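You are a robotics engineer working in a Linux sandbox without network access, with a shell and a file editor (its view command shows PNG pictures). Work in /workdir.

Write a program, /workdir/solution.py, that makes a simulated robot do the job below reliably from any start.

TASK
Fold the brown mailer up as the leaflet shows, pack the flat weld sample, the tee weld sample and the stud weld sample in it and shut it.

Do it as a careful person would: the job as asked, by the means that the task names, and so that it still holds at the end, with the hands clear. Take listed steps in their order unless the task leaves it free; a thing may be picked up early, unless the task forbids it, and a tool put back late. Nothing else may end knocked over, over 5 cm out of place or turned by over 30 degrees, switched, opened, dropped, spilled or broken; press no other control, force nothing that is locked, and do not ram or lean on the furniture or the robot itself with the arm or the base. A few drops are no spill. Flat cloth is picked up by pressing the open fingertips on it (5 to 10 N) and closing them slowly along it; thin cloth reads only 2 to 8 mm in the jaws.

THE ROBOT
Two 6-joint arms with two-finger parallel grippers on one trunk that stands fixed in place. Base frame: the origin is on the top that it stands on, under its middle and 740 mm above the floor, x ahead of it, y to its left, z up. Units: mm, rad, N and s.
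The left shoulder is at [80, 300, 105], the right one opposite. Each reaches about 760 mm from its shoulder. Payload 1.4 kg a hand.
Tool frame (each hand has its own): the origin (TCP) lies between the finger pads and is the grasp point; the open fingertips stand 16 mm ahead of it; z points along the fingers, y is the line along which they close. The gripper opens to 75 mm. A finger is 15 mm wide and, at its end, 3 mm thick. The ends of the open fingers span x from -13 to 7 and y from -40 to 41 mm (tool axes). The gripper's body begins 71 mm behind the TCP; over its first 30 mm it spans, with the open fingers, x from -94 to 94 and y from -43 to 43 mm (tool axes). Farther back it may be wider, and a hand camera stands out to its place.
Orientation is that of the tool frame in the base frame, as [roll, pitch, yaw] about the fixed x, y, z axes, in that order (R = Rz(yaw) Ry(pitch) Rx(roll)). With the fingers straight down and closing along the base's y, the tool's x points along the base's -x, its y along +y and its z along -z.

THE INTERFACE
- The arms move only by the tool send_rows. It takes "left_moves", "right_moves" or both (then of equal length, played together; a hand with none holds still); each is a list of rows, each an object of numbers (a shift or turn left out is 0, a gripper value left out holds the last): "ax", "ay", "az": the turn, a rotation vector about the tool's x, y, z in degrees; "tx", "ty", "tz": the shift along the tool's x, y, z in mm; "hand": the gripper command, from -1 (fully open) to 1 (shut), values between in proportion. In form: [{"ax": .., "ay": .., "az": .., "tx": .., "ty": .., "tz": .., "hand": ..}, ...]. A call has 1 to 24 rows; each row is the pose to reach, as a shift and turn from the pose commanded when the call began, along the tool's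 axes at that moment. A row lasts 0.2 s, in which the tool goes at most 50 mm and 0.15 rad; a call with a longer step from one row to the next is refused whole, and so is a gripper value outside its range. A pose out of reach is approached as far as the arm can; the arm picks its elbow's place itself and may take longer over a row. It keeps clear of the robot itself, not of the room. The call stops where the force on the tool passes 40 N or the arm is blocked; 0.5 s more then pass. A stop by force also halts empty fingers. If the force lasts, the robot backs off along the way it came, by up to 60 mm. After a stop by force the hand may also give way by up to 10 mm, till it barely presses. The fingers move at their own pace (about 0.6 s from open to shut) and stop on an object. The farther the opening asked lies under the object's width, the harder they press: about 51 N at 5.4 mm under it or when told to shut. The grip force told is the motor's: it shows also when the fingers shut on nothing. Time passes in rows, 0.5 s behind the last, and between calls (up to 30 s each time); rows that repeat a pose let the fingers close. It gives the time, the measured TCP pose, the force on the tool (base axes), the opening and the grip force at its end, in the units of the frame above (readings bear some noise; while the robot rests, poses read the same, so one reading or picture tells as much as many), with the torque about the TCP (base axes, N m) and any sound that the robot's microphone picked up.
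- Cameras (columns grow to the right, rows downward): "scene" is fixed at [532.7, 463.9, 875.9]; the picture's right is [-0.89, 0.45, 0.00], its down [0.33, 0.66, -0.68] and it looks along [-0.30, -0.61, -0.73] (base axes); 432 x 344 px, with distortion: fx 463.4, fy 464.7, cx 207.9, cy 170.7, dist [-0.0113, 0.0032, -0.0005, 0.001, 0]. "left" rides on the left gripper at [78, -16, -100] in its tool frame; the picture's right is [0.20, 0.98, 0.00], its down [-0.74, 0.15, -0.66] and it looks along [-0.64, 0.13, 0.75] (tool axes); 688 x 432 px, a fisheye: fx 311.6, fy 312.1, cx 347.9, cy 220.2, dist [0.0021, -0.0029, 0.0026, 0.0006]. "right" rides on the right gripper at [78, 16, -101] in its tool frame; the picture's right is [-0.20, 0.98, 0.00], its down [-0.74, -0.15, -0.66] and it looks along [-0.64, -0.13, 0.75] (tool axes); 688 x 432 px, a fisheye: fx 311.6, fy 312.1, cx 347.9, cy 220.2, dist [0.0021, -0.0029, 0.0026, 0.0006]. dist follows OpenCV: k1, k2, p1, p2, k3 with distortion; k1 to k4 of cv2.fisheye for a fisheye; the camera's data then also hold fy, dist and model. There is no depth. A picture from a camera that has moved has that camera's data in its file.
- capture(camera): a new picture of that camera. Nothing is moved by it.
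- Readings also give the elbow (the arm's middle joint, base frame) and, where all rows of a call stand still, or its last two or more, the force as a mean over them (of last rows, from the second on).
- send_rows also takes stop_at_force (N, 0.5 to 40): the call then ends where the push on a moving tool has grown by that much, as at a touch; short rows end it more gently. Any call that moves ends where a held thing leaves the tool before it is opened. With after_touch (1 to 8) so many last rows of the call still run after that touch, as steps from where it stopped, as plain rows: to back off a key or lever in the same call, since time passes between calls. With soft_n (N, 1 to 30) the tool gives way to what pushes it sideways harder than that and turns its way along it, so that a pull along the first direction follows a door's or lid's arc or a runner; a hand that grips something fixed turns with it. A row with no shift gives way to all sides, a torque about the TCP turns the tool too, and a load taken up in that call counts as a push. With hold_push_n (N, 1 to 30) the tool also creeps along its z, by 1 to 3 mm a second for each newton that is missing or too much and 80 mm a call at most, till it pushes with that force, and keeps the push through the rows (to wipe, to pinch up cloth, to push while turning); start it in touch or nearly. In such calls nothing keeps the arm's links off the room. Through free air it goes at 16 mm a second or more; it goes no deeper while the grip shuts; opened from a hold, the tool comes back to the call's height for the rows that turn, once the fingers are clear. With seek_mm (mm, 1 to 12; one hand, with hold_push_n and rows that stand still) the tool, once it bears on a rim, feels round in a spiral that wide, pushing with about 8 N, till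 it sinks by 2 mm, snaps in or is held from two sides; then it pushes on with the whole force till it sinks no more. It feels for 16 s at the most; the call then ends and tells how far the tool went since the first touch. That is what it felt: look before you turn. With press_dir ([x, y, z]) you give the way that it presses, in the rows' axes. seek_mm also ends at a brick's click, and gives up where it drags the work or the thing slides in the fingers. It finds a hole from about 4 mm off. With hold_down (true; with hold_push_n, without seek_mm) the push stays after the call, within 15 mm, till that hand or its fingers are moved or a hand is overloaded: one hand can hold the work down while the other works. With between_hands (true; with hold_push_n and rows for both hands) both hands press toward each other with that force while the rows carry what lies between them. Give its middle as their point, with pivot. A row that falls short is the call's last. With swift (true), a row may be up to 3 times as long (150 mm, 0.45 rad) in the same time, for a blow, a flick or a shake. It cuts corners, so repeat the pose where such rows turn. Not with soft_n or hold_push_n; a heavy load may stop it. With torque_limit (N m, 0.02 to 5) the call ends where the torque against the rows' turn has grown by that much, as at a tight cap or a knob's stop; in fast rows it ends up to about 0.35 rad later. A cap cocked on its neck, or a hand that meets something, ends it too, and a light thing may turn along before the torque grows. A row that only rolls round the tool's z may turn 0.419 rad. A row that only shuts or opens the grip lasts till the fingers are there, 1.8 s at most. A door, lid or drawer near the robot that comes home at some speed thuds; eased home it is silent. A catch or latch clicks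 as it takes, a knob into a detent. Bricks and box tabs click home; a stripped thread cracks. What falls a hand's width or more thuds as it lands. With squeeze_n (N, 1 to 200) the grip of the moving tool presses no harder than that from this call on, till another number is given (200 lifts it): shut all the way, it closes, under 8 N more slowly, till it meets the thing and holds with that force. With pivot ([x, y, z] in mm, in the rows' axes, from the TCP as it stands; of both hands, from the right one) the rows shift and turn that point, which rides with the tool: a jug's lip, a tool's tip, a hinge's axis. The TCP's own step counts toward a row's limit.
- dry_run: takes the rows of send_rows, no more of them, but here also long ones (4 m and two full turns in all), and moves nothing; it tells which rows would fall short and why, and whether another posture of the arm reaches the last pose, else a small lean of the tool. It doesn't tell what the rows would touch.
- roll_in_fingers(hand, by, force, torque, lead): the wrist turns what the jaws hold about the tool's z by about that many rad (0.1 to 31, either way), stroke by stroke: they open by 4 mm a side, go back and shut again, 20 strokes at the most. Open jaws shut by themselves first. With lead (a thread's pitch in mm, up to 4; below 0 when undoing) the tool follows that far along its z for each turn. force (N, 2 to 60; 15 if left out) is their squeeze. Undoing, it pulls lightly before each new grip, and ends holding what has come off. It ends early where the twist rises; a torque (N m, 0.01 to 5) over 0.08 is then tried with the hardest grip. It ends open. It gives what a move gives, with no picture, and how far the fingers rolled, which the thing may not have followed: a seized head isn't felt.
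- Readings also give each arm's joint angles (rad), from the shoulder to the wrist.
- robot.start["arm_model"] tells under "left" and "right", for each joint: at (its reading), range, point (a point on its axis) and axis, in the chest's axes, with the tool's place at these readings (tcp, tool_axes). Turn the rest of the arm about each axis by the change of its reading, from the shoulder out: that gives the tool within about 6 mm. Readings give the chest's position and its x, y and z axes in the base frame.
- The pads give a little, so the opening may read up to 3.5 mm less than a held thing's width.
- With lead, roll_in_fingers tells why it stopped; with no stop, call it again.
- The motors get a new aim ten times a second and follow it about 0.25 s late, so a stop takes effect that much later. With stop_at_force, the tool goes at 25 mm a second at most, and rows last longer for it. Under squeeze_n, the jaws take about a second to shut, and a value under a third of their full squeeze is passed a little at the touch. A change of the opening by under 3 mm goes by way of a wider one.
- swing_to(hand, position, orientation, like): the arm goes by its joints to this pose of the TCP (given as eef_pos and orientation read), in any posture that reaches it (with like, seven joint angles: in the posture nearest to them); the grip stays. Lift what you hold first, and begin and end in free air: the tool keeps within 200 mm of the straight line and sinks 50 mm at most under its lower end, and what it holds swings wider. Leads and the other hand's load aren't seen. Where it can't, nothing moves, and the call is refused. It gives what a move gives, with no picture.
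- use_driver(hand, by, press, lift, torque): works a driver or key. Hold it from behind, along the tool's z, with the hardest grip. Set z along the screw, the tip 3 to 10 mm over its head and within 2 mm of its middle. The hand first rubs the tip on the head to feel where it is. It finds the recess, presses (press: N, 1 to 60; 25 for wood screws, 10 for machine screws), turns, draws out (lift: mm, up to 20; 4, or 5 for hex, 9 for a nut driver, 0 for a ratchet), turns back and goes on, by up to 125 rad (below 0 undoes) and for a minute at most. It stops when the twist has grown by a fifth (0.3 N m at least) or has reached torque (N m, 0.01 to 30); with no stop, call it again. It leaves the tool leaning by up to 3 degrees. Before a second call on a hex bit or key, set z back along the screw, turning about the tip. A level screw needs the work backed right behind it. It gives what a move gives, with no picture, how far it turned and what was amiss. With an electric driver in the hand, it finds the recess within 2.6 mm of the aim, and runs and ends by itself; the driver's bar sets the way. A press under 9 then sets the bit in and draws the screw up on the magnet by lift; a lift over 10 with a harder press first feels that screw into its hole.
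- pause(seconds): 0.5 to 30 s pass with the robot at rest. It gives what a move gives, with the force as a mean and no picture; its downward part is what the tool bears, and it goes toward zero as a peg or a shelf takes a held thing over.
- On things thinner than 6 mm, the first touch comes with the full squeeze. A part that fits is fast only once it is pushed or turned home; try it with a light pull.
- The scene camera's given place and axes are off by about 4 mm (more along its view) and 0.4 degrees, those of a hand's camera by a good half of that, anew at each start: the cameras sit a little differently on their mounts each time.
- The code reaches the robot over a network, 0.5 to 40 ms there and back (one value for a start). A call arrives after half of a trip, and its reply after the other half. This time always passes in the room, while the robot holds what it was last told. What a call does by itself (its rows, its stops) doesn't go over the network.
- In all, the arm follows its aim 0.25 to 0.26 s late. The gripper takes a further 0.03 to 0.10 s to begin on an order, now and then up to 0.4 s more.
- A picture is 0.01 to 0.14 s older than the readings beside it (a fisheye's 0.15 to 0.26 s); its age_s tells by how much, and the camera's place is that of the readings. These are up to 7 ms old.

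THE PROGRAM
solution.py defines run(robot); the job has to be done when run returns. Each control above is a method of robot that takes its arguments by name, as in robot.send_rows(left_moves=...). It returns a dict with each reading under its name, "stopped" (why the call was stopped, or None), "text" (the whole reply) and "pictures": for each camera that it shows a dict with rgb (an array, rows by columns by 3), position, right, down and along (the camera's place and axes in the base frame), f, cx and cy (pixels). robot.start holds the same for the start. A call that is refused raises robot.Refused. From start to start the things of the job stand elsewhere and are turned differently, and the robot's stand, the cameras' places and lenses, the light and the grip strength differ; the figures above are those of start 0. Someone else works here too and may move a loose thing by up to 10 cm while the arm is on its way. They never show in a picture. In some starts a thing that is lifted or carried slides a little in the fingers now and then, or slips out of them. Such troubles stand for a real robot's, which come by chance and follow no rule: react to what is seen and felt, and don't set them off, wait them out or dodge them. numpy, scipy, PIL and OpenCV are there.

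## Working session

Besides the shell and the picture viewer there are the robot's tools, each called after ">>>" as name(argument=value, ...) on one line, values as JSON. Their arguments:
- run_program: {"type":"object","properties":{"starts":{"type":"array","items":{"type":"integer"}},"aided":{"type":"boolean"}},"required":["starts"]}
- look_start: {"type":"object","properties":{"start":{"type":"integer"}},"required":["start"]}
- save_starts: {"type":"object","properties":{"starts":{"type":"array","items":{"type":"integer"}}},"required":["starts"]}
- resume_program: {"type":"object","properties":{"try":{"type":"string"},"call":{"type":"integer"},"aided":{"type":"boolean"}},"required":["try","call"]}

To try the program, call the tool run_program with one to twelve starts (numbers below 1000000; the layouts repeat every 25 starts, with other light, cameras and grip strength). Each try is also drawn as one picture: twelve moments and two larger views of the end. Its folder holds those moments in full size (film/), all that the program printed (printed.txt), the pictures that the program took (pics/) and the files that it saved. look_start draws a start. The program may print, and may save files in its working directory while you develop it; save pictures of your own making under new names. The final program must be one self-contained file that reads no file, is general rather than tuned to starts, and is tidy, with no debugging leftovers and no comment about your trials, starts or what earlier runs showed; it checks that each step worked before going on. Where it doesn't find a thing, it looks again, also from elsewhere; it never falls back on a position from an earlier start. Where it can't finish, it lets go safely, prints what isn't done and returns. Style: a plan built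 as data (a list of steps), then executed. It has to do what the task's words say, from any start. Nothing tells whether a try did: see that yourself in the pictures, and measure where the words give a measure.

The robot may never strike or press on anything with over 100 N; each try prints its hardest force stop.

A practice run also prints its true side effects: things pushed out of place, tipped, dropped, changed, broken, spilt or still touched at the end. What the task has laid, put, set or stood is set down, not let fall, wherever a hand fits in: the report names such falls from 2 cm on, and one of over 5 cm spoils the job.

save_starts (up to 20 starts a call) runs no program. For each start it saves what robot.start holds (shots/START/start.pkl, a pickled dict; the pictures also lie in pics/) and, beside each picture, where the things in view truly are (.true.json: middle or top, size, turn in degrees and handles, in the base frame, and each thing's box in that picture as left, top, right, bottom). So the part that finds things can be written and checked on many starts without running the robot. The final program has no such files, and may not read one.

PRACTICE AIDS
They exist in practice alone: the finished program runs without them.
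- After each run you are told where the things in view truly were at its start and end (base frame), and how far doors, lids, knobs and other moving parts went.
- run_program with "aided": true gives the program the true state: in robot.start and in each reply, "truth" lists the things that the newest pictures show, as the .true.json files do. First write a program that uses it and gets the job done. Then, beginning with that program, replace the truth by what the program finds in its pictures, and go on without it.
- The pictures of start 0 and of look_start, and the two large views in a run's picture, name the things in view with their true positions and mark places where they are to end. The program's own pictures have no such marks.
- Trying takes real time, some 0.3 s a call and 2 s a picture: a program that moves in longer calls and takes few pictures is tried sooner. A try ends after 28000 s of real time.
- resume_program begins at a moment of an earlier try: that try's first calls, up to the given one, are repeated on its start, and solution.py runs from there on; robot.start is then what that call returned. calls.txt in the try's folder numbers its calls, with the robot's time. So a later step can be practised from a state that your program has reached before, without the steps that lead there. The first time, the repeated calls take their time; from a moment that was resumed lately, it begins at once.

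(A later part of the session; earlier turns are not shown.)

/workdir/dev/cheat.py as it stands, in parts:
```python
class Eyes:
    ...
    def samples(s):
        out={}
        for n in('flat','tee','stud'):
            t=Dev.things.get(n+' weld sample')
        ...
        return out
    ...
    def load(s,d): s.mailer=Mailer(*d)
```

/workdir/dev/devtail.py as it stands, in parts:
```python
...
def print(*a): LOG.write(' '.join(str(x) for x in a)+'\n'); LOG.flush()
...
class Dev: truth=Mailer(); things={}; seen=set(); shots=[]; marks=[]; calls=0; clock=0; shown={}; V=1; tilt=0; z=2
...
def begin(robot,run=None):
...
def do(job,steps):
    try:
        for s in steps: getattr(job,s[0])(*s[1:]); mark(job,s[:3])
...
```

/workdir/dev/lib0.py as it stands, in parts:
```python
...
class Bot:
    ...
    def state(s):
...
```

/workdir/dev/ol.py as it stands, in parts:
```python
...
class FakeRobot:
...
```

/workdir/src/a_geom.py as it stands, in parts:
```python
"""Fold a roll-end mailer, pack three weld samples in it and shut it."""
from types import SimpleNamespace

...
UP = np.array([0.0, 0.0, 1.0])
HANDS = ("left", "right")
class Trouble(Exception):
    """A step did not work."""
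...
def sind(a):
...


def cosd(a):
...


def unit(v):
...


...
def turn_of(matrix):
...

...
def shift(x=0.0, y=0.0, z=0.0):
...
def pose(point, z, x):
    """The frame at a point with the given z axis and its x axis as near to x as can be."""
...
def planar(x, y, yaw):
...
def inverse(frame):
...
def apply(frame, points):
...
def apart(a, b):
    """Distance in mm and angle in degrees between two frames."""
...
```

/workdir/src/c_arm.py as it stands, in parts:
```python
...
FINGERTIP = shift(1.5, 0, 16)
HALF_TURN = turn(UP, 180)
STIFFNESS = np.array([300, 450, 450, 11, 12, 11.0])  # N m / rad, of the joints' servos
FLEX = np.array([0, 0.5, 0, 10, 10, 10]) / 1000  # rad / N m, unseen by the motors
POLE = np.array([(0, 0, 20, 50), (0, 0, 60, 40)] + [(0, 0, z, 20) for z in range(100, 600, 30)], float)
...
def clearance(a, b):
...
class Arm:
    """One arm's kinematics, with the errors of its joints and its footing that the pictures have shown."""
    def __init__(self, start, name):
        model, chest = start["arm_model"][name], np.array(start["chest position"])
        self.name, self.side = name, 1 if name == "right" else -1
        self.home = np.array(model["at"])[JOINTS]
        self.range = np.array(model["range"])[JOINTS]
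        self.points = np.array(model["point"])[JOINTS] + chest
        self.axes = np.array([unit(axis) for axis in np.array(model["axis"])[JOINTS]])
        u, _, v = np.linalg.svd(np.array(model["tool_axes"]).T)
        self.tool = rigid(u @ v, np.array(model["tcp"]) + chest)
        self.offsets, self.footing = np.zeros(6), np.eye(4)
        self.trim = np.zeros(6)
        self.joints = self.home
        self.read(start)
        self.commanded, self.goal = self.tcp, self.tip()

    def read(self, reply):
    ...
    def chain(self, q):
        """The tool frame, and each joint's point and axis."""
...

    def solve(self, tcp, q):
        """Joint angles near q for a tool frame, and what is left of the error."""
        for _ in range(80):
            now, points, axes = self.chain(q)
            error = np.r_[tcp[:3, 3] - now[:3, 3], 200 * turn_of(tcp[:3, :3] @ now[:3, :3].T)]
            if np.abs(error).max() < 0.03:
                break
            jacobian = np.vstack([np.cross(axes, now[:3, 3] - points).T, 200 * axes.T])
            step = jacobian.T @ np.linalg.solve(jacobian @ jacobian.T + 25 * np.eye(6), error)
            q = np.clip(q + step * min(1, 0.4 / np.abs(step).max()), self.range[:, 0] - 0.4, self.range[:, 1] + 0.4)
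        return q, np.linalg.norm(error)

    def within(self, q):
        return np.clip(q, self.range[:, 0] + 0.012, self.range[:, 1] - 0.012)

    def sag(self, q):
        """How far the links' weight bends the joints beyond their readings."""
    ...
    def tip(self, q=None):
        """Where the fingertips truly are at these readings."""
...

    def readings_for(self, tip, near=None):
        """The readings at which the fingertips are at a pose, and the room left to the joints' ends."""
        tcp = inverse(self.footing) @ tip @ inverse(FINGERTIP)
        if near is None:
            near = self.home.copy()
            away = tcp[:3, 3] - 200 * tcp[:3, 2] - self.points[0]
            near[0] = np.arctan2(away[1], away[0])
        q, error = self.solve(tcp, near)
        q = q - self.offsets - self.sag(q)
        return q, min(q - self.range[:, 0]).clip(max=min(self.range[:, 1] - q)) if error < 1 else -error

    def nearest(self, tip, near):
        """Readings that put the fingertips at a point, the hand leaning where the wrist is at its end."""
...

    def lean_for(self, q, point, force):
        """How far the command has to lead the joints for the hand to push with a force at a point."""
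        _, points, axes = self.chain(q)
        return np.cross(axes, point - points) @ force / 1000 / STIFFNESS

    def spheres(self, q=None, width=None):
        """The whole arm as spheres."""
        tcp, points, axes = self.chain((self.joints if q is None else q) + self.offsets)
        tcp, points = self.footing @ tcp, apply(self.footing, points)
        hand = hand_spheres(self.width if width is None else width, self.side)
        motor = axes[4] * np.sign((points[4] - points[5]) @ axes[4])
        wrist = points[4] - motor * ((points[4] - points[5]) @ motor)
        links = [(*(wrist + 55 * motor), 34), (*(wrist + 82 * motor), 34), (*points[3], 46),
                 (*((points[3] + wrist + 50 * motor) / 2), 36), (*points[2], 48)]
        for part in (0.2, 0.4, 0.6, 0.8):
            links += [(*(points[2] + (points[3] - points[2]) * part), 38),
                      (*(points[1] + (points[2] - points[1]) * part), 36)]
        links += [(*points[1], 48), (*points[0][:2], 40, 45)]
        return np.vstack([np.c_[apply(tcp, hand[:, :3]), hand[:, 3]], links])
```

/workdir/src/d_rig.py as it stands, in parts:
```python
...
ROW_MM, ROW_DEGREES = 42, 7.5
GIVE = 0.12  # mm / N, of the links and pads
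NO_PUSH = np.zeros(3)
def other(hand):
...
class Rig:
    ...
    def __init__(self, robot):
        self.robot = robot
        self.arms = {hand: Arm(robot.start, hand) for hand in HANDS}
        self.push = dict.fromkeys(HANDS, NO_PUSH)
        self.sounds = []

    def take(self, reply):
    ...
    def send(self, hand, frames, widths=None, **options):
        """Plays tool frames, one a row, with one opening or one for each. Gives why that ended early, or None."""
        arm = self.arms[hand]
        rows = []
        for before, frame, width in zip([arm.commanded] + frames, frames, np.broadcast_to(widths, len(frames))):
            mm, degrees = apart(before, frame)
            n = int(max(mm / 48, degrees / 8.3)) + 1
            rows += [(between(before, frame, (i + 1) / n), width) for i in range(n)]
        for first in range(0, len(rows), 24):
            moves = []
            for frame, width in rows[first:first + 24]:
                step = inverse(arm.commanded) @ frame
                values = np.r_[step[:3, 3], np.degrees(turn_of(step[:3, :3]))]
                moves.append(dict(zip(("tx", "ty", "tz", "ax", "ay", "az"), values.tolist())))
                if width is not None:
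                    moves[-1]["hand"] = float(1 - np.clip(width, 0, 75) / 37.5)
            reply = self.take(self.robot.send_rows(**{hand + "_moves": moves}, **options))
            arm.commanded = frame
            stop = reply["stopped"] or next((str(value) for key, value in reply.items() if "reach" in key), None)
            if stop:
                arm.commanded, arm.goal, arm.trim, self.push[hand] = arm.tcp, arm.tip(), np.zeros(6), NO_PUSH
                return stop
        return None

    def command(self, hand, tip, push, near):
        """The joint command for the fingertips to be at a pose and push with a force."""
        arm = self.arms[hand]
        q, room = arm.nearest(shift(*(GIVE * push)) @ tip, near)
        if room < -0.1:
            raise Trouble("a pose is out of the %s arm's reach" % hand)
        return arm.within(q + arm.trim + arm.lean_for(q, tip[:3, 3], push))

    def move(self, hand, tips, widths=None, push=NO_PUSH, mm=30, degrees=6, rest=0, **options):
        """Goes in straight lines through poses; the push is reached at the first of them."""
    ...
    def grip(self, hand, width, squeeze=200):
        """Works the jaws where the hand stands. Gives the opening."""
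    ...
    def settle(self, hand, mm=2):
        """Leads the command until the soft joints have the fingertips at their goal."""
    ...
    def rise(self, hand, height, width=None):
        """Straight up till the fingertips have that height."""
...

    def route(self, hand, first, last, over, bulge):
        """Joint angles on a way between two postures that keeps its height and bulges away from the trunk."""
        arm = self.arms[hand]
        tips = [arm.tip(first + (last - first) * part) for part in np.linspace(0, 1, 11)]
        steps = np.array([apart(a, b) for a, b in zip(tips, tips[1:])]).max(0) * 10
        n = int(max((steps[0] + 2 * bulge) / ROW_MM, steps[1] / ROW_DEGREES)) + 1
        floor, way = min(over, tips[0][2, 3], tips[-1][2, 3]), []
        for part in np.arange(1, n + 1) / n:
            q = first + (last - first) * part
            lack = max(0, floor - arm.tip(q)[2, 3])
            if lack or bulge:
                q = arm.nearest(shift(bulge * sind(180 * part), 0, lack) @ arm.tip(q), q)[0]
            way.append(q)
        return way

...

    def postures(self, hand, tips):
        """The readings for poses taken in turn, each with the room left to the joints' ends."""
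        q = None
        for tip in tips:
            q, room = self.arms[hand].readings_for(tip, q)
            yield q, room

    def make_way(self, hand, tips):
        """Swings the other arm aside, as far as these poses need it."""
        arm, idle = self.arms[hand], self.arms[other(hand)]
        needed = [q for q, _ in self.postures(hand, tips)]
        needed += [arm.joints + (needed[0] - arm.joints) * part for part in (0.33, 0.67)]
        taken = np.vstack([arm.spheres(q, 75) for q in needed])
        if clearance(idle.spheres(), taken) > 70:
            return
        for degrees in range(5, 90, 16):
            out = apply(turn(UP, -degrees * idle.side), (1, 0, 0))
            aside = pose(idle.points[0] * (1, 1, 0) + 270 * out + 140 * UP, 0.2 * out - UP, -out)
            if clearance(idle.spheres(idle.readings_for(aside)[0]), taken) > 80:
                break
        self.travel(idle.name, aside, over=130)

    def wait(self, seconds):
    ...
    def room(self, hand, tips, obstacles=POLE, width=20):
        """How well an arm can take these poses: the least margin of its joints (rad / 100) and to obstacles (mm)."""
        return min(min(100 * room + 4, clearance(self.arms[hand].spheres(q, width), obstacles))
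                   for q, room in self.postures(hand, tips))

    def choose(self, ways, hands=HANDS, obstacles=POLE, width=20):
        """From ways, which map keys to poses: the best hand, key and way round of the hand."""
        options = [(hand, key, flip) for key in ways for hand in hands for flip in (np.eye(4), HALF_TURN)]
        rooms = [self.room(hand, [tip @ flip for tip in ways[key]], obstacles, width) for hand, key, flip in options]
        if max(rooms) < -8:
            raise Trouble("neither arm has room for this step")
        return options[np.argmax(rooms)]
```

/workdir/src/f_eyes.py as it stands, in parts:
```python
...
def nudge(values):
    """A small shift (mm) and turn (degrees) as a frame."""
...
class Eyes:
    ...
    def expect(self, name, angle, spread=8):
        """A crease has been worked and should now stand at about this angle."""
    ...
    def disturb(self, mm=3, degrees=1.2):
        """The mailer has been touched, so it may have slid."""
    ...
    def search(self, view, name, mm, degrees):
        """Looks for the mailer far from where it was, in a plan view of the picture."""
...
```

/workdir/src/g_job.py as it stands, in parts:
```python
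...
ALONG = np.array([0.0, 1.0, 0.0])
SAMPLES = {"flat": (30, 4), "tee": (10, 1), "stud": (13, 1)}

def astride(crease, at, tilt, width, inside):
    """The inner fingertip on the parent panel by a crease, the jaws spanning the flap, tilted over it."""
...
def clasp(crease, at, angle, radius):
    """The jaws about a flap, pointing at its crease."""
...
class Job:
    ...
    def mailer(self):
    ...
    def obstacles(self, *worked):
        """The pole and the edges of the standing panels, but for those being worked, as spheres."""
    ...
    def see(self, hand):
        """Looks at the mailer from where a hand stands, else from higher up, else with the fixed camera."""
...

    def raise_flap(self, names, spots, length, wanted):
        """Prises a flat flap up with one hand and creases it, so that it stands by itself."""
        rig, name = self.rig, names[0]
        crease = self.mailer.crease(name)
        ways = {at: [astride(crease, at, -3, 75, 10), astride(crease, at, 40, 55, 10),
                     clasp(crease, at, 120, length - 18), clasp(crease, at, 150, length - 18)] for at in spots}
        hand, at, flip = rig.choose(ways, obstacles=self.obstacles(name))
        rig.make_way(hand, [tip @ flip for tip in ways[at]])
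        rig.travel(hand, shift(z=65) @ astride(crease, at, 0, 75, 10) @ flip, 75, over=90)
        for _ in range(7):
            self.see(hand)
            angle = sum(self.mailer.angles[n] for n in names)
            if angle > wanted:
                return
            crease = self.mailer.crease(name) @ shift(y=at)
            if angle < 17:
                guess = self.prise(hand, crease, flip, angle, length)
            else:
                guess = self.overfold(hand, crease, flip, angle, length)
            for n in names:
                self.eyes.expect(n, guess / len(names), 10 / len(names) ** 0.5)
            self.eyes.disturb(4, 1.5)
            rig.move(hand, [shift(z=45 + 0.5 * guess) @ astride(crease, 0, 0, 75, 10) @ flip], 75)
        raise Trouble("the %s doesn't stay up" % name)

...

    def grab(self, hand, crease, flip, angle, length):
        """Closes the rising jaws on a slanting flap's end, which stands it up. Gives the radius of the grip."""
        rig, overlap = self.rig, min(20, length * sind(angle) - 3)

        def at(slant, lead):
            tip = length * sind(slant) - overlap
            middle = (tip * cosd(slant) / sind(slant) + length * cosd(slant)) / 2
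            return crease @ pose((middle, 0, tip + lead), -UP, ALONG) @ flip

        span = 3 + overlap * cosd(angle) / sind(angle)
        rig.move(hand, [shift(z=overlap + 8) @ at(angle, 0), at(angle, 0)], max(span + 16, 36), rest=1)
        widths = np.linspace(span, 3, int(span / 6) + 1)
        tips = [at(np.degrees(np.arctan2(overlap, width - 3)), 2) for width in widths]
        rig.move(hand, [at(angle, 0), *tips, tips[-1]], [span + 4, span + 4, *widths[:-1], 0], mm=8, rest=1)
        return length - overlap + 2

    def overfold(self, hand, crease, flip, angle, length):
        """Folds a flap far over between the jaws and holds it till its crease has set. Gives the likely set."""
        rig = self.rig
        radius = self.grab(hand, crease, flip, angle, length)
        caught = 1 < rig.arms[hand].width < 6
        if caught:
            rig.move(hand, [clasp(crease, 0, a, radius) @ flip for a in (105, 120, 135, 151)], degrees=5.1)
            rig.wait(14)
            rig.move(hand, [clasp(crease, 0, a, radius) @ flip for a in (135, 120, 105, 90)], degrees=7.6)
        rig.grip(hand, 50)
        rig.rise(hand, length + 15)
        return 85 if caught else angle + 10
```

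View /tmp/m.png

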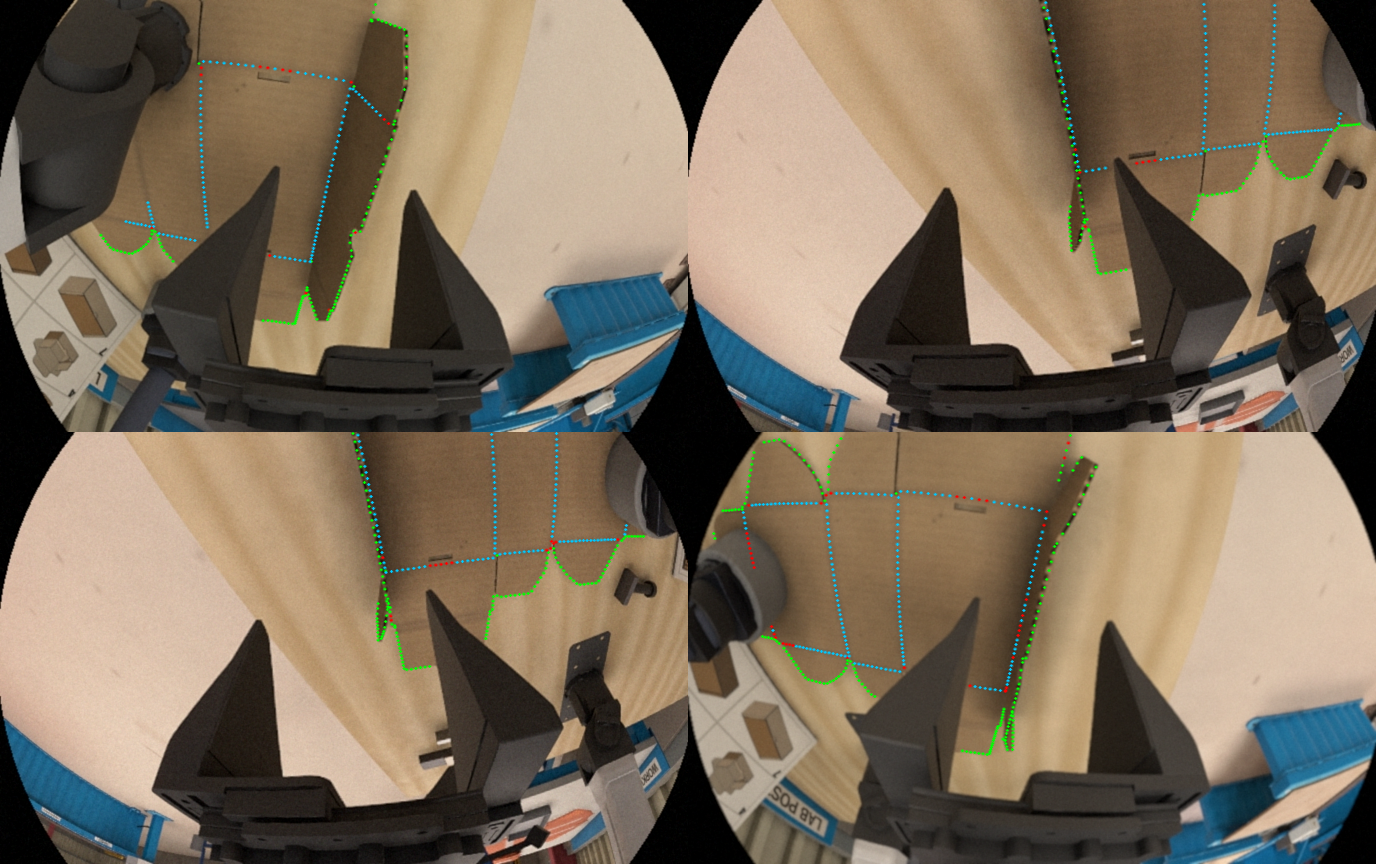

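```bash
cd /workdir; grep -h "STOP" runs/*/log.txt | sed 's/.*STOP//' | cut -c1-110 | sed 's/[0-9.]\+/N/g' | sort | uniq -c | sort -rn | head -12; sed -n '/^7[0-9] /,$p' runs/027_start3/log.txt | cut -c1-170 | head -50; python3 - <<'E'
import json,glob
for n in range(25):
    T={}
    for f in glob.glob(f'/workdir/shots/{n}/pics/*.true.json'):
        t=json.load(open(f)); t=t if isinstance(t,list) else t['things']; T.update({x['name']:x for x in t})
    print(n,*['%s(%d,%d,%d)'%(k[:4],*T[k]['centre'][:2],T[k]['yaw']) if k in T else k[:4]+'?' for k in('brown mailer','flat weld sample','tee weld sample','stud weld sample')],[k for k in T if 'mailer' not in k and 'sample' not in k])
E
```

```text
     26  None
      3  stopped in row N (right hand): the force on the tool passed its limit at N N (the reading
      3  stopped in row N (left hand): the force on the tool passed its limit at N N (the readings are from after the
      3  stopped in row N (left hand): the force on the tool passed its limit at N N (the readings are from after th
      3  row N (row N: the arm would meet the robot's body; short by N mm and N rad)
      2  stopped in row N (right hand): the held thing left the tool; the commanded pose is now the measured one
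      2  stopped in row N (right hand): the force on the tool passed its limit at N N (the readings are from after th
      1  stopped in row N (right hand): the held thing left the tool; the commanded pose is now the
      1  stopped in row N (left hand): the force on the tool passed its limit at N N (the readings
70 r 31,-71,1 e 3,-2,0 F 3,1,23 w74.8   
71 r 31,-67,1 e 3,-2,-1 F -1,2,22 w64.8 M227,-51,75  
72 r 30,-61,12 e 3,-2,-1 F -1,-5,23 w63.8 front=20  
73 r 30,-54,22 e 4,0,-4 F 0,-2,22 w45.4 M225,-50,75 front=12  
74 r 30,-61,27 e 3,-5,1 F 3,-1,22 w73.6   
75 r 30,-65,42 e 1,1,-4 F -1,0,-3 w75.0 M221,-49,75  
76 r 30,-73,58 e 4,-4,-3 F -5,2,-2 w75.0   
78 look r  214/232 d -8,5,2  
79 r 31,-68,10 e 0,1,0 F 0,2,2 w75.0   
80 r 31,-68,1 e 2,0,-1 F 1,3,27 w74.7   
81 r 31,-66,1 e 2,0,-1 F 0,1,26 w68.0 M223,-50,75  
82 r 31,-61,12 e 1,1,-2 F 1,-3,26 w66.2 front=33  
83 r 30,-55,22 e 4,-3,-1 F -1,-4,22 w56.1 M220,-49,75 front=56  
84 r 31,-61,27 e 3,-5,0 F 2,0,22 w73.6 front=27  
85 r 30,-67,42 e 0,1,-4 F 1,-1,-3 w75.0 M214,-48,76  
86 r 30,-76,58 e 3,-4,-1 F -6,2,-2 w75.0   
88 look r  209/229 d -7,5,1  
89 r 31,-76,8 e -2,1,-1 F -4,3,2 w61.0   
90 r 30,-47,44 e 0,-27,-17 F 3,-2,1 w24.8 M210,-47,76 t2z4 front=42  STOP stopped in row 8 (right hand): the held thing left the tool; the commanded pose is now the
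91 r 30,-76,28 e 0,0,0 F -3,1,0 w49.8 M207,-46,76 front=28  
92 r 30,-76,76 e 7,-4,-5 F 1,-1,-2 w49.8   
93 r 30,-77,66 e 1,0,2 F 0,-1,3 w74.8   
95 look r  217/237 d -7,5,2  
96 r 31,-77,9 e 2,2,3 F 0,0,3 w57.8   
97 r 34,-41,44 e -1,-2,0 F -3,0,0 w2.8 M208,-51,77 front=88  
98 r 32,-2,22 e 0,-4,10 F -3,1,10 w3.2 M211,-51,80 t4z5 front=145 back=4 fe+=-14 fe-=-14  
99 wait t2z3 front=149 back=2 fe+=-31 fe-=-31
100 r 37,-34,44 e -3,-6,2 F -4,1,2 w2.6 M214,-55,77 t1z4 front=92 back=0 fe+=-15 fe-=-15  
101 r 37,-35,44 e -1,-1,1 F -6,2,-1 w50.2 front=89  
102 r 37,-35,76 e 1,-2,-4 F 0,-2,-3 w50.2   
103 r 37,-63,90 e 2,-2,-1 F -7,3,-2 w75.0   
105 look r FAILED 164/219 d -13,14,1 front:85/89 front ear+:-0/-15 front ear-:-0/-15 
106 r 37,-63,140 e 4,-2,-6 F 1,0,-3 w75.0   
108 look r  164/198 d -7,6,2 front ear+:-0/-15 front ear-:-0/-15 
== 108 ('raise_flap', ['front'], (25, -25)) t=172
109 r -236,-174,140 e -2,2,-2 F 1,-4,3 w75.0   
110 l 368,27,100 e 1,-5,-5 F -1,-1,-2 w29.5   
111 l 66,-41,100 e -1,-1,2 F 5,5,-3 w59.5   
112 l 65,-41,86 e 3,2,2 F -3,-2,2 w59.5   
114 look l  248/300 d -7,6,2 front ear+:-0/-15 front ear-:-0/-15 
115 l 66,-41,43 e 3,1,2 F -1,1,1 w59.5   
116 l 65,-39,43 e 2,0,2 F 5,4,0 w2.5   
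117 l 73,-41,43 e 2,0,1 F 7,4,-2 w2.5 M341,-9,106  
118 l 73,-41,43 e 1,0,1 F 8,4,-1 w50.4   
119 l 73,-41,90 e -2,-2,-4 F 1,1,-1 w50.4   
== 119 ('drag', (330, 0, 108)) t=189
0 brow(191,-166,71) flat(189,89,157) tee (8,102,55) stud(315,6,55) []
1 brow(223,-222,63) flat(294,95,-63) tee (208,31,153) stud(87,-75,94) []
2 brow(173,-106,110) flat(211,122,7) tee (225,212,-174) stud(87,85,52) []
3 brow(223,-50,75) flat(326,233,83) tee (134,122,-169) stud(-3,135,159) []
4 brow(256,-234,125) flat(335,131,-151) tee (156,86,74) stud(115,-10,-178) []
5 brow(223,132,87) flat(232,581,-152) tee ? stud(51,667,157) []
6 brow(192,105,65) flat(175,482,-148) tee (56,541,172) stud(185,382,3) []
7 brow(179,184,84) flat(72,652,50) tee (169,505,-8) stud(65,526,175) []
8 brow(158,-103,103) flat(208,213,12) tee (271,70,-25) stud(81,132,152) []
9 brow(243,-164,-3) flat(37,149,-155) tee (329,241,5) stud(361,51,167) []
10 brow(239,-282,84) flat(291,41,-13) tee (172,223,66) stud(117,-31,-82) []
11 brow(199,-210,92) flat(139,166,-70) tee (262,158,128) stud(-3,146,-93) []
12 brow(176,-178,82) flat(379,-15,112) tee (337,97,-83) stud(108,84,-141) []
13 brow(207,-97,103) flat(263,112,-64) tee (363,48,-6) stud(103,72,-91) []
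14 brow(184,-88,101) flat(311,157,-155) tee (129,152,97) stud(178,68,-40) []
15 brow(292,229,105) flat(313,585,17) tee (203,625,-74) stud(-4,506,-16) []
16 brow(191,-135,114) flat(260,54,-172) tee (184,138,-36) stud(90,70,-135) []
17 brow(256,-336,120) flat(315,-97,-74) tee (296,118,104) stud(235,6,-33) []
18 brow(186,-169,51) flat(223,51,174) tee (369,-94,-97) stud(336,87,54) []
19 brow(250,147,122) flat(106,469,4) tee (166,587,-103) stud(343,540,-14) []
20 brow(231,130,101) flat(166,580,-56) tee (175,396,16) stud(46,571,-84) []
21 brow(266,-266,72) flat(243,62,38) tee (86,148,-33) stud(7,166,112) []
22 brow(252,-297,-42) flat(509,-535,-126) tee (657,-259,-139) stud(529,-352,116) []
23 brow(299,-350,119) flat(275,-51,-91) tee (220,201,-36) stud(116,14,154) []
24 brow(176,-69,77) flat(149,211,2) tee (322,87,166) stud(203,127,64) []
```

```bash
cd /workdir; python3 - <<'E'
p='/workdir/src/c_arm.py'; s=open(p).read()
old=s[s.index("        links = [(*(wrist + 55"):]
new='''        links = [(*(wrist + 55 * motor), 34), (*(wrist + 82 * motor), 34), (*points[3], 46),
                 (*((points[3] + wrist + 50 * motor) / 2), 36), (*points[2], 48)]
        links += [(*(points[2] + (points[3] - points[2]) * part), 38) for part in (0.2, 0.4, 0.6, 0.8)]
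        links += [(*(points[1] + (points[2] - points[1]) * part), 36) for part in (0.8, 0.6, 0.4, 0.2)]
        links += [(*points[1], 48), (*points[0][:2], 40, 45)]
        return np.vstack([np.c_[apply(tcp, hand[:, :3]), hand[:, 3]], links])

    def margin(self, q, obstacles, width):
        """The room left in a posture, to obstacles and between the hand and the arm's own root."""
        spheres = self.spheres(q, width)
        return min(clearance(spheres, obstacles), clearance(spheres[:-13], spheres[-5:]) - 15)
'''
s=s.replace(old,new)
open(p,'w').write(s)

p='/workdir/src/d_rig.py'; s=open(p).read()
old=s[s.index("    def route(self"):s.index("    def postures(self")]
new='''    def route(self, hand, last, over, width):
        """Joint angles, one set a row, on a clear way to a posture that keeps the fingertips above a height."""
        arm = self.arms[hand]
        first = arm.solve(arm.commanded, arm.joints)[0]
        middle = (first + last) / 2
        others = np.vstack([POLE, self.arms[other(hand)].spheres()])
        floor = min(over, arm.tip(first)[2, 3], arm.tip(last)[2, 3])
        outward = unit((arm.tip(middle)[:3, 3] - arm.points[0]) * (1, 1, 0))
        detours = [way * out + UP * up for out, up in ((0, 30), (60, 30), (120, 30), (0, 90), (-60, 30))
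                   for way in (outward, np.array([1.0, 0, 0]))]
        vias = [middle] + [arm.nearest(shift(*detour) @ arm.tip(middle), middle)[0] for detour in detours[1:]]

        def margin(q):
            return min(arm.margin(q, others, width), arm.tip(q)[2, 3] - floor + 35)

        enough, tried = min(22, margin(first), margin(last)) - 2, []
        for via in vias + [np.r_[middle[0], arm.home[1:5], middle[5]]]:
            way = []
            for a, b in ((first, via), (via, last)):
                tips = [arm.tip(q) for q in np.linspace(a, b, 5)]
                mm, degrees = 4 * np.max(list(map(apart, tips, tips[1:])), 0)
                way += list(np.linspace(a, b, int(max(mm / ROW_MM, degrees / ROW_DEGREES)) + 2)[1:])
            tried.append((min(map(margin, way)), way))
            if tried[-1][0] > enough:
                break
        return max(tried, key=lambda pair: pair[0])[1]

    def travel(self, hand, tip, width=None, over=110, push=NO_PUSH):
        """Goes by the joints to a pose, with the fingertips kept above a height on the way."""
        arm = self.arms[hand]
        for extra in (0, 30, 60):
            self.rise(hand, over + extra)
            arm.trim, self.push[hand] = np.zeros(6), NO_PUSH
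            last = arm.nearest(shift(z=max(0, over - tip[2, 3])) @ tip, arm.readings_for(tip)[0])[0]
            way = self.route(hand, last, over + extra, max(arm.width, width or 0))
            arm.goal = arm.tip(last)
            stop = self.send(hand, [arm.chain(q)[0] for q in way], width, squeeze_n=200)
            if not stop or apart(arm.tip(), arm.tip(last))[0] < 25:
                break
        else:
            raise Trouble("the %s hand was stopped on its way: %s" % (hand, stop))
        if apart(arm.goal, tip)[0] > 1 or push.any():
            self.move(hand, [tip], push=push)

'''
s=s.replace(old,new)
s=s.replace('''        return min(min(100 * room + 4, clearance(self.arms[hand].spheres(q, width), obstacles))
                   for q, room in self.postures(hand, tips))
''','''        return min(min(100 * room + 4, self.arms[hand].margin(q, obstacles, width))
                   for q, room in self.postures(hand, tips))
''')
s=s.replace('''    def choose(self, ways, hands=HANDS, obstacles=POLE, width=20):
        """From ways, which map keys to poses: the best hand, key and way round of the hand."""
        options = [(hand, key, flip) for key in ways for hand in hands for flip in (np.eye(4), HALF_TURN)]
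        rooms = [self.room(hand, [tip @ flip for tip in ways[key]], obstacles, width) for hand, key, flip in options]
        if max(rooms) < -8:
            raise Trouble("neither arm has room for this step")
        return options[np.argmax(rooms)]
''','''    def choose(self, ways, hands=HANDS, obstacles=POLE, width=20):
        """From ways, which map keys to poses, the better ones first: a hand, a key and the hand's way round."""
        tried = []
        for key, tips in ways.items():
            tried += [(self.room(hand, [tip @ flip for tip in tips], obstacles, width), hand, key, flip)
                      for hand in hands for flip in (np.eye(4), HALF_TURN)]
            room, *best = max(tried, key=lambda option: option[0])
            if room > 12:
                break
        if room < -8:
            raise Trouble("neither arm has room for this step")
        return best
''')
s=s.replace('''            stop = reply["stopped"] or next((str(value) for key, value in reply.items() if "reach" in key), None)
            if stop:
                arm.commanded, arm.goal, arm.trim, self.push[hand] = arm.tcp, arm.tip(), np.zeros(6), NO_PUSH
                return stop
''','''            stop = reply["stopped"] or next((str(value) for key, value in reply.items() if "reach" in key), None)
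            if stop and "left the tool" in stop and not self.loaded[hand]:
                arm.commanded = arm.tcp
                done = first + int(re.search(r"row (\\d+)", stop).group(1)) - 1
                return self.send(hand, *map(list, zip(*rows[done:])), **options)
            if stop:
                arm.commanded, arm.goal, arm.trim, self.push[hand] = arm.tcp, arm.tip(), np.zeros(6), NO_PUSH
                return stop
''')
s=s.replace('''        self.sounds = []
''','''        self.loaded = dict.fromkeys(HANDS, False)
        self.sounds = []
''')
open(p,'w').write(s)
p='/workdir/src/a_geom.py'; s=open(p).read()
s=s.replace("from types import","import re\nfrom types import")
open(p,'w').write(s)

p='/workdir/src/g_job.py'; s=open(p).read()
old=s[s.index("    def raise_flap(self"):s.index("    def grab(self")]
new='''    def raise_flap(self, name, wanted):
        """Prises a flat flap up with one hand and creases it, so that it stands by itself."""
        rig, (names, length, spots) = self.rig, FLAPS[name]
        crease = self.mailer.crease(names[0])
        ways = {(at, end): [astride(crease, at, -3, 75, 10), astride(crease, at, 40, 55, 10),
                            clasp(crease, at, 100, length - 18), clasp(crease, at, end, length - 18)]
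                for end in (151, 135, 120) if end > wanted + 65 for at in spots}
        hand, (at, end), flip = rig.choose(ways, obstacles=self.obstacles(*names))
        rig.make_way(hand, [tip @ flip for tip in ways[at, end]])
        rig.travel(hand, shift(z=70) @ astride(crease, at, 0, 75, 10) @ flip, 75, over=90)
        for _ in range(7):
            self.see(hand)
            angle = sum(self.mailer.angles[n] for n in names)
            if angle > wanted:
                return
            crease = self.mailer.crease(names[0]) @ shift(y=at)
            if angle < 17:
                guess = self.prise(hand, crease, flip, angle, length)
            else:
                guess = self.overfold(hand, crease, flip, angle, length, end)
            for n in names:
                self.eyes.expect(n, guess / len(names), 12 / len(names))
            if name == "front" and guess > 70:
                self.eyes.expect("front ear+", -8), self.eyes.expect("front ear-", -8)
            self.eyes.disturb(4, 1.5)
            rig.move(hand, [shift(z=45 + 0.5 * guess) @ astride(crease, 0, 0, 75, 10) @ flip], 75)
        raise Trouble("the %s doesn't stay up" % name)

    def prise(self, hand, crease, flip, angle, length):
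        """One finger pins the card by the crease and the other lifts the flap's edge. Gives the likely set."""
        rig, down = self.rig, -20 * UP
        reach = length * cosd(angle)
        inside = min(11, 69.5 - reach)
        opening = min(75, reach + inside + 6)

        def at(tilt, width):
            return astride(crease, 0, tilt, width, inside) @ flip

        rig.move(hand, [shift(z=10 + length * sind(angle)) @ at(-3, opening)], opening, rest=1)
        rig.settle(hand)
        rig.move(hand, [shift(z=3) @ at(-3, opening)], mm=8)
        rig.move(hand, [at(-3, opening)], push=down, mm=4, rest=1)
        width = rig.grip(hand, length - 14, 14)
        tilt = 16
        rig.move(hand, [at(tilt, width)], push=down, degrees=3, rest=10 * (angle < 4))
        if angle > 4 and rig.arms[hand].width > length - 8:
            tilt = 40
            rig.move(hand, [at(tilt, rig.arms[hand].width - 6)], push=down, degrees=3, rest=15)
        widths = np.linspace(rig.arms[hand].width, 75, int((75 - rig.arms[hand].width) / 4) + 2)[1:]
        rig.move(hand, [at(tilt, width) for width in widths], widths, push=down, rest=1, squeeze_n=200)
        rig.move(hand, [shift(z=15) @ at(tilt, 75)])
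        return max(angle, 0.55 * tilt)

'''
s=s.replace(old,new)
s=s.replace("def overfold(self, hand, crease, flip, angle, length):","def overfold(self, hand, crease, flip, angle, length, end):")
s=s.replace('''            rig.move(hand, [clasp(crease, 0, a, radius) @ flip for a in (105, 120, 135, 151)], degrees=5.1)
            rig.wait(14)
            rig.move(hand, [clasp(crease, 0, a, radius) @ flip for a in (135, 120, 105, 90)], degrees=7.6)
''','''            arc = [clasp(crease, 0, a, radius) @ flip for a in np.linspace(90, end, 5)]
            rig.move(hand, arc[1:], degrees=5.1)
            rig.wait(14)
            rig.move(hand, arc[-2::-1], degrees=7.7)
''').replace("return 85 if caught","return 0.58 * end if caught")
s=s.replace('''SAMPLES = {''','''# name: (creases, length, where along the crease it may be taken)
FLAPS = {"front": (["front"], 61, (25, -25, 50, -50)), "tuck": (["tuck"], 56, (0, 25, -25, 45, -45))}
for side in "+-":
    FLAPS |= {"wing" + side: (["wing" + side], 52.5, (0, 6, -6)),
              "inner" + side: (["top" + side, "inner" + side], 66, (22, -22))}
SAMPLES = {''')
open(p,'w').write(s)
E
sed -i 's/Job.prise=lambda \*a:_prise(\*a)\*0+20/Job.prise=lambda *a:_prise(*a)*0+(9 if a[4]<4 else 22)/' dev/fake2
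cat > /tmp/e1.py <<'E'
def run(robot):
    job=begin(robot); Dev.V=1
    S=[('find_mailer',),('survey','right'),('survey','left')]
    if job.eyes.samples['flat'][1,3]<300: S+=[('carry','left','flat',planar(265,385,0)),('carry','left','tee',planar(270,325,0))]
    S+=[('raise_flap','front',50),('drag',(330,0,108)),('raise_flap','front',80),('raise_flap','tuck',80),('raise_flap','wing+',75),('raise_flap','wing-',75),
        ('drag',(255,-80,90)),('raise_flap','inner+',75),('drag',(255,80,90)),('raise_flap','inner-',75),('drag',(270,0,112))]
    do(job,S)
E
dev/mk2 < /tmp/e1.py; for n in 3 7 20; do dev/fake2 $n; done
```

```text
2 ('find_mailer',) t=0 pics=1 {'gap': 999, 'pole': 999, 'table': 999, 'short': 0}
6 ('survey', 'right') t=12 pics=5 {'gap': 221, 'pole': 16, 'table': 112, 'short': 0}
11 ('survey', 'left') t=23 pics=8 {'gap': 78, 'pole': 22, 'table': 112, 'short': 0}
23 ('carry', 'left', 'flat') t=42 pics=11 {'gap': 310, 'pole': 91, 'table': 36, 'short': 0}
36 ('carry', 'left', 'tee') t=59 pics=14 {'gap': 246, 'pole': 65, 'table': 37, 'short': 0}
63 ('raise_flap', 'front', 50) t=117 pics=18 {'gap': 88, 'pole': 36, 'table': -1, 'short': 0}
73 ('drag', (330, 0, 108)) t=134 pics=19 {'gap': 135, 'pole': 134, 'table': 75, 'short': 0}
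75 ('raise_flap', 'front', 80) t=135 pics=20 {'gap': 264, 'pole': 200, 'table': 104, 'short': 0}
103 ('raise_flap', 'tuck', 80) t=193 pics=24 {'gap': 78, 'pole': 10, 'table': -2, 'short': 0}
132 ('raise_flap', 'wing+', 75) t=256 pics=28 {'gap': 83, 'pole': 28, 'table': -3, 'short': 0}
TROUBLE a pose is out of the left arm's reach
160 trouble t=324 pics=31 {'gap': 77, 'pole': 31, 'table': -308, 'short': 0}
2 ('find_mailer',) t=0 pics=1 {'gap': 999, 'pole': 999, 'table': 999, 'short': 0}
9 ('survey', 'right') t=17 pics=5 {'gap': 56, 'pole': 16, 'table': 113, 'short': 0}
13 ('survey', 'left') t=33 pics=8 {'gap': 90, 'pole': 23, 'table': 114, 'short': 0}
40 ('raise_flap', 'front', 50) t=88 pics=12 {'gap': 262, 'pole': 78, 'table': 2, 'short': 0}
48 ('drag', (330, 0, 108)) t=98 pics=13 {'gap': 168, 'pole': 169, 'table': 75, 'short': 0}
58 ('raise_flap', 'front', 80) t=124 pics=15 {'gap': 105, 'pole': 105, 'table': 24, 'short': 0}
85 ('raise_flap', 'tuck', 80) t=181 pics=19 {'gap': 73, 'pole': 10, 'table': -2, 'short': 0}
114 ('raise_flap', 'wing+', 75) t=244 pics=23 {'gap': 78, 'pole': 28, 'table': -3, 'short': 0}
TROUBLE a pose is out of the left arm's reach
142 trouble t=312 pics=26 {'gap': 77, 'pole': 31, 'table': -308, 'short': 0}
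2 ('find_mailer',) t=0 pics=1 {'gap': 999, 'pole': 999, 'table': 999, 'short': 0}
8 ('survey', 'right') t=14 pics=5 {'gap': 91, 'pole': 43, 'table': 116, 'short': 0}
13 ('survey', 'left') t=28 pics=9 {'gap': 123, 'pole': 53, 'table': 112, 'short': 0}
40 ('raise_flap', 'front', 50) t=85 pics=13 {'gap': 222, 'pole': 40, 'table': 1, 'short': 0}
48 ('drag', (330, 0, 108)) t=94 pics=14 {'gap': 168, 'pole': 194, 'table': 75, 'short': 0}
50 ('raise_flap', 'front', 80) t=96 pics=15 {'gap': 183, 'pole': 200, 'table': 104, 'short': 0}
78 ('raise_flap', 'tuck', 80) t=154 pics=19 {'gap': 72, 'pole': 10, 'table': -2, 'short': 0}
107 ('raise_flap', 'wing+', 75) t=216 pics=23 {'gap': 78, 'pole': 28, 'table': -3, 'short': 0}
TROUBLE a pose is out of the left arm's reach
135 trouble t=284 pics=26 {'gap': 76, 'pole': 31, 'table': -308, 'short': 0}
```

```bash
cd /workdir; sed 's/^    do(job,S)/    _c=Rig.command\n    def c(s,h,tip,push,near):\n        q=_c(s,h,tip,push,near)\n        if Dev.calls>128 and (abs(q-near).max()>.3 or s.arms[h].readings_for(tip,near)[1]<0): print("#",Dev.calls,h,tip[:3,3],tip[:3,2],np.degrees(near),np.degrees(q),s.arms[h].readings_for(tip,near)[1])\n        return q\n    Rig.command=c\n    do(job,S)/' /tmp/e1.py | dev/mk2; dev/fake2 7 | tail -20
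```

```text
2 ('find_mailer',) t=0 pics=1 {'gap': 999, 'pole': 999, 'table': 999, 'short': 0}
9 ('survey', 'right') t=17 pics=5 {'gap': 56, 'pole': 16, 'table': 113, 'short': 0}
13 ('survey', 'left') t=33 pics=8 {'gap': 90, 'pole': 23, 'table': 114, 'short': 0}
40 ('raise_flap', 'front', 50) t=88 pics=12 {'gap': 262, 'pole': 78, 'table': 2, 'short': 0}
48 ('drag', (330, 0, 108)) t=98 pics=13 {'gap': 168, 'pole': 169, 'table': 75, 'short': 0}
58 ('raise_flap', 'front', 80) t=124 pics=15 {'gap': 105, 'pole': 105, 'table': 24, 'short': 0}
85 ('raise_flap', 'tuck', 80) t=181 pics=19 {'gap': 73, 'pole': 10, 'table': -2, 'short': 0}
114 ('raise_flap', 'wing+', 75) t=244 pics=23 {'gap': 78, 'pole': 28, 'table': -3, 'short': 0}
# 139 left [181.9 -97.5  23.9] [ 0.2 -0.8 -0.6] [ 63.3   9.7 153.8 -45.   82.   86.5] [ 63.8   5.3 146.5 -25.7  82.8  85.7] 0.496800552574554
# 142 left [ 195.4 -139.2   79.6] [-0.  0. -1.] [66.8 42.  55.9 82.2 89.1 84.8] [66.9 44.1 49.3 84.5 89.1 84.9] -0.023395379513416525
TROUBLE a pose is out of the left arm's reach
142 trouble t=312 pics=26 {'gap': 77, 'pole': 31, 'table': -308, 'short': 0}
```

```bash
cd /workdir; python3 - <<'E'
p='/workdir/src/c_arm.py'; s=open(p).read()
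old=s[s.index("    def solve(self"):s.index("    def within(self")]
new='''    def solve(self, tcp, q, slack=0.4, stiff=200):
        """Joint angles near q, and up to some slack past their ends, for a tool frame; and the error left."""
        low, high = self.range[:, 0] - slack, self.range[:, 1] + slack
        low[2] = self.range[2, 0]
        for _ in range(60):
            now, points, axes = self.chain(q)
            error = np.r_[tcp[:3, 3] - now[:3, 3], stiff * turn_of(tcp[:3, :3] @ now[:3, :3].T)]
            jacobian = np.vstack([np.cross(axes, now[:3, 3] - points).T, stiff * axes.T])
            free = np.ones(6, bool)
            for _ in range(2):
                step = (jacobian * free).T @ np.linalg.solve(jacobian * free @ jacobian.T + 9 * np.eye(6), error)
                free &= ~((q <= low) & (step < 0) | (q >= high) & (step > 0))
            if np.abs(step).max() < 1e-4:
                break
            q = np.clip(q + step * min(1, 0.4 / np.abs(step).max()), low, high)
        return q, error

'''
s=s.replace(old,new)
old=s[s.index("    def readings_for(self"):s.index("    def lean_for(self")]
new='''    def readings_for(self, tip):
        """The readings at which the fingertips are at a pose, and the room left to the joints' ends."""
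        tcp, q = inverse(self.footing) @ tip @ inverse(FINGERTIP), self.home.copy()
        away = tcp[:3, 3] - 200 * tcp[:3, 2] - self.points[0]
        q[0] = -np.arctan2(away[1], away[0])
        q[5] = np.clip(-turn_of(self.chain(q)[0][:3, :3].T @ tcp[:3, :3])[2], -2, 2)
        q, error = self.solve(tcp, q)
        q = q - self.offsets - self.sag(q)
        return q, min(*(q - self.range[:, 0]), *(self.range[:, 1] - q), 0.5 - np.linalg.norm(error) / 2)

    def nearest(self, tip, q):
        """Readings near q for a pose, the hand leaning where a joint is at its end; and how far they miss it."""
        bend = self.offsets + self.sag(q)
        true = copy(self)
        true.home, true.tool = self.home - bend, self.tool @ FINGERTIP
        q, error = true.solve(inverse(self.footing) @ tip, self.within(q), -0.012, 15)
        return q, np.linalg.norm(error[:3])

'''
s=s.replace(old,new)
s=s.replace('''        self.points = np.array''','''        self.range[2, 0] = STRAIGHT_ELBOW
        self.points = np.array''')
s=s.replace("STIFFNESS =","STRAIGHT_ELBOW = 0.45\nSTIFFNESS =")
open(p,'w').write(s)
p='/workdir/src/a_geom.py'; s=open(p).read()
s=s.replace("import re\n","import re\nfrom copy import copy\n")
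open(p,'w').write(s)
p='/workdir/src/d_rig.py'; s=open(p).read()
s=s.replace('''        q, room = arm.nearest(shift(*(GIVE * push)) @ tip, near)
        if room < -0.1:''','''        q, miss = arm.nearest(shift(*(GIVE * push)) @ tip, near)
        if miss > 15:''')
old=s[s.index("    def postures(self"):s.index("    def make_way(self")]
s=s.replace(old,'')
s=s.replace("needed = [q for q, _ in self.postures(hand, tips)]","needed = [arm.within(arm.readings_for(tip)[0]) for tip in tips]")
s=s.replace('''        return min(min(100 * room + 4, self.arms[hand].margin(q, obstacles, width))
                   for q, room in self.postures(hand, tips))
''','''        arm, least, before = self.arms[hand], np.inf, None
        for tip in tips:
            q, room = arm.readings_for(tip)
            if room < -0.3 or before is not None and np.abs(q - before).max() > 2.6:
                return -99
            least, before = min(least, 100 * room + 4, arm.margin(q, obstacles, width)), q
        return least
''')
open(p,'w').write(s)
E
cat > /tmp/t11.py <<'E'
exec(open('/workdir/dev/ol.py').read())
arm=Arm(FakeRobot(3).start,'left'); rng=np.random.default_rng(0); bad=0; n=0; t=time.time()
arm.offsets=np.radians([1,-1,1,3,3,-2]); arm.footing=nudge(np.array([10,3,4,.3,-1,0]))
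while n<300:
    q=rng.uniform(arm.range[:,0],arm.range[:,1]); q[0]=rng.uniform(-2,2); T=arm.tip(q)
    if not(0<T[2,3]<200 and T[2,2]<-.3 and np.hypot(*(T[:2,3]-arm.points[0,:2]))>130 and q[1]>-.5): continue
    n+=1; p,room=arm.readings_for(T); p2,m=arm.nearest(T,q+rng.normal(0,.1,6))
    if abs(p-q).max()>.02 or abs(p2-q).max()>.03: bad+=1; print(np.degrees(q),np.degrees(p),room,np.degrees(p2),m)
print(bad,time.time()-t)
T=pose((195,-139,80),-UP,np.array([-1.,0,0]))
for z in(0,80,140,200): q,m=arm.nearest(shift(z=z-80)@T,arm.readings_for(T)[0]); print(np.degrees(q),m,apart(arm.tip(q),shift(z=z-80)@T))
E
python3 /tmp/t11.py | tail -12; dev/mk2 < /tmp/e1.py;  dev/fake2 7
```

```text
0 2.188929796218872
[67.5 50.9 58.2 67.5 85.9 70.5] 3.7398894688873704e-05 (np.float64(0.014834036227040812), np.float64(0.002550887829523026))
[67.3 52.9 36.3 87.3 85.9 70.4] 0.002595858711128198 (np.float64(0.02381347274566991), np.float64(0.1917054473288343))
[66.9 44.9 36.6 87.3 85.1 71. ] 0.10465758705633307 (np.float64(0.7277461947849599), np.float64(7.795827792794869))
[66.3 38.6 34.3 87.3 84.  71.8] 0.22185237230098973 (np.float64(1.494419364661637), np.float64(16.420887200259628))
2 ('find_mailer',) t=0 pics=1 {'gap': 999, 'pole': 999, 'table': 999, 'short': 0}
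6 ('survey', 'right') t=14 pics=3 {'gap': 74, 'pole': 15, 'table': 113, 'short': 0}
10 ('survey', 'left') t=29 pics=6 {'gap': 261, 'pole': 22, 'table': 117, 'short': 0}
37 ('raise_flap', 'front', 50) t=84 pics=10 {'gap': 262, 'pole': 78, 'table': 2, 'short': 0}
45 ('drag', (330, 0, 108)) t=94 pics=11 {'gap': 168, 'pole': 169, 'table': 75, 'short': 0}
55 ('raise_flap', 'front', 80) t=120 pics=13 {'gap': 105, 'pole': 105, 'table': 24, 'short': 0}
82 ('raise_flap', 'tuck', 80) t=177 pics=17 {'gap': 73, 'pole': 10, 'table': -2, 'short': 0}
TROUBLE neither arm has room for this step
82 trouble t=177 pics=17 {'gap': 999, 'pole': 999, 'table': 999, 'short': 0}
```

```bash
cd /workdir; cat > /tmp/t11.py <<'E'
exec(open('/workdir/dev/ol.py').read())
job=Job(FakeRobot(3)); rig=job.rig; e=job.eyes
def test(place,name,ang):
    e.state[:3]=place
    for k,v in ang.items(): e.expect(k,v)
    names,length,spots=FLAPS[name]; crease=job.mailer.crease(names[0]); ob=job.obstacles(*names); at=spots[0]
    for h in HANDS:
      for f in(np.eye(4),HALF_TURN):
        tips=[astride(crease, at, -3, 75, 10), astride(crease, at, 40, 55, 10),clasp(crease, at, 100, length - 18), clasp(crease, at, 151, length - 18)]
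        R=[rig.arms[h].readings_for(t@f) for t in tips]
        print(name,h,[(round(100*r+4),round(rig.arms[h].margin(q,ob,20))) for q,r in R],np.degrees(R[0][0]))
test((330,0,108),'wing+',dict(front=88,tuck=88))
E
python3 /tmp/t11.py
```

```text
wing+ left [(54, 28), (-17, 37), (33, 39), (-2426, 16)] [ 63.1   1.5 127.9  47.8  88.7  81.2]
wing+ left [(54, 14), (-18, 1), (33, 16), (-2471, -9)] [ 83.4   1.7 127.4  47.9  89.7 -78.6]
wing+ right [(-16504, -58), (54, 38), (54, 37), (47, 29)] [-170.9  -95.3  160.6  110.8  133.9  140.9]
wing+ right [(-12788, 47), (0, -1), (3, 16), (-8, -8)] [ 34.8  12.6 125.4  60.1  57.4 140.9]
```

```bash
cd /workdir; cat >> /tmp/t11.py <<'E'
arm=rig.arms['right']; print(arm.axes, arm.home, arm.range)
crease=job.mailer.crease('wing+'); tip=astride(crease,0,-3,75,10)
_s=Arm.solve
def s(self,tcp,q,*a): print('seed',np.degrees(q),apart(self.chain(q)[0],tcp)); return _s(self,tcp,q,*a)
Arm.solve=s; print(tip); print(arm.readings_for(tip)); print(arm.readings_for(astride(crease,0,40,55,10)))
E
python3 /tmp/t11.py | tail -22
```

```text
wing+ left [(54, 14), (-18, 1), (33, 16), (-2471, -9)] [ 83.4   1.7 127.4  47.9  89.7 -78.6]
wing+ right [(-16504, -58), (54, 38), (54, 37), (47, 29)] [-170.9  -95.3  160.6  110.8  133.9  140.9]
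wing+ right [(-12788, 47), (0, -1), (3, 16), (-8, -8)] [ 34.8  12.6 125.4  60.1  57.4 140.9]
[[ 0.  0.  1.]
 [-0.  1.  0.]
 [-0.  1.  0.]
 [-0.  1.  0.]
 [-1. -0. -0.]
 [ 0.  0. -1.]] [0.  0.4 1.3 1.4 1.6 0. ] [[-2.6  3. ]
 [-1.5  2.1]
 [ 0.5  3.1]
 [-1.5  1.5]
 [ 0.   3.1]
 [-2.1  2.1]]
[[ -1.   -0.3   0.  135.1]
 [ -0.3   0.9  -0.   46.6]
 [  0.   -0.1  -1.    1. ]
 [  0.    0.    0.    1. ]]
seed [-78.2  24.9  72.8  81.9  89.6  96.9] (np.float64(729.8771926005066), np.float64(166.83240967760406))
(array([-3. , -1.7,  2.8,  1.9,  2.3,  2.5]), np.float64(-165.0831598192309))
seed [-57.9  24.9  72.8  81.9  89.6  72.6] (np.float64(637.9955519634418), np.float64(150.02817233365096))
(array([1. , 0.1, 2.3, 0.3, 1. , 0.8]), np.float64(0.4991383342642137))
```

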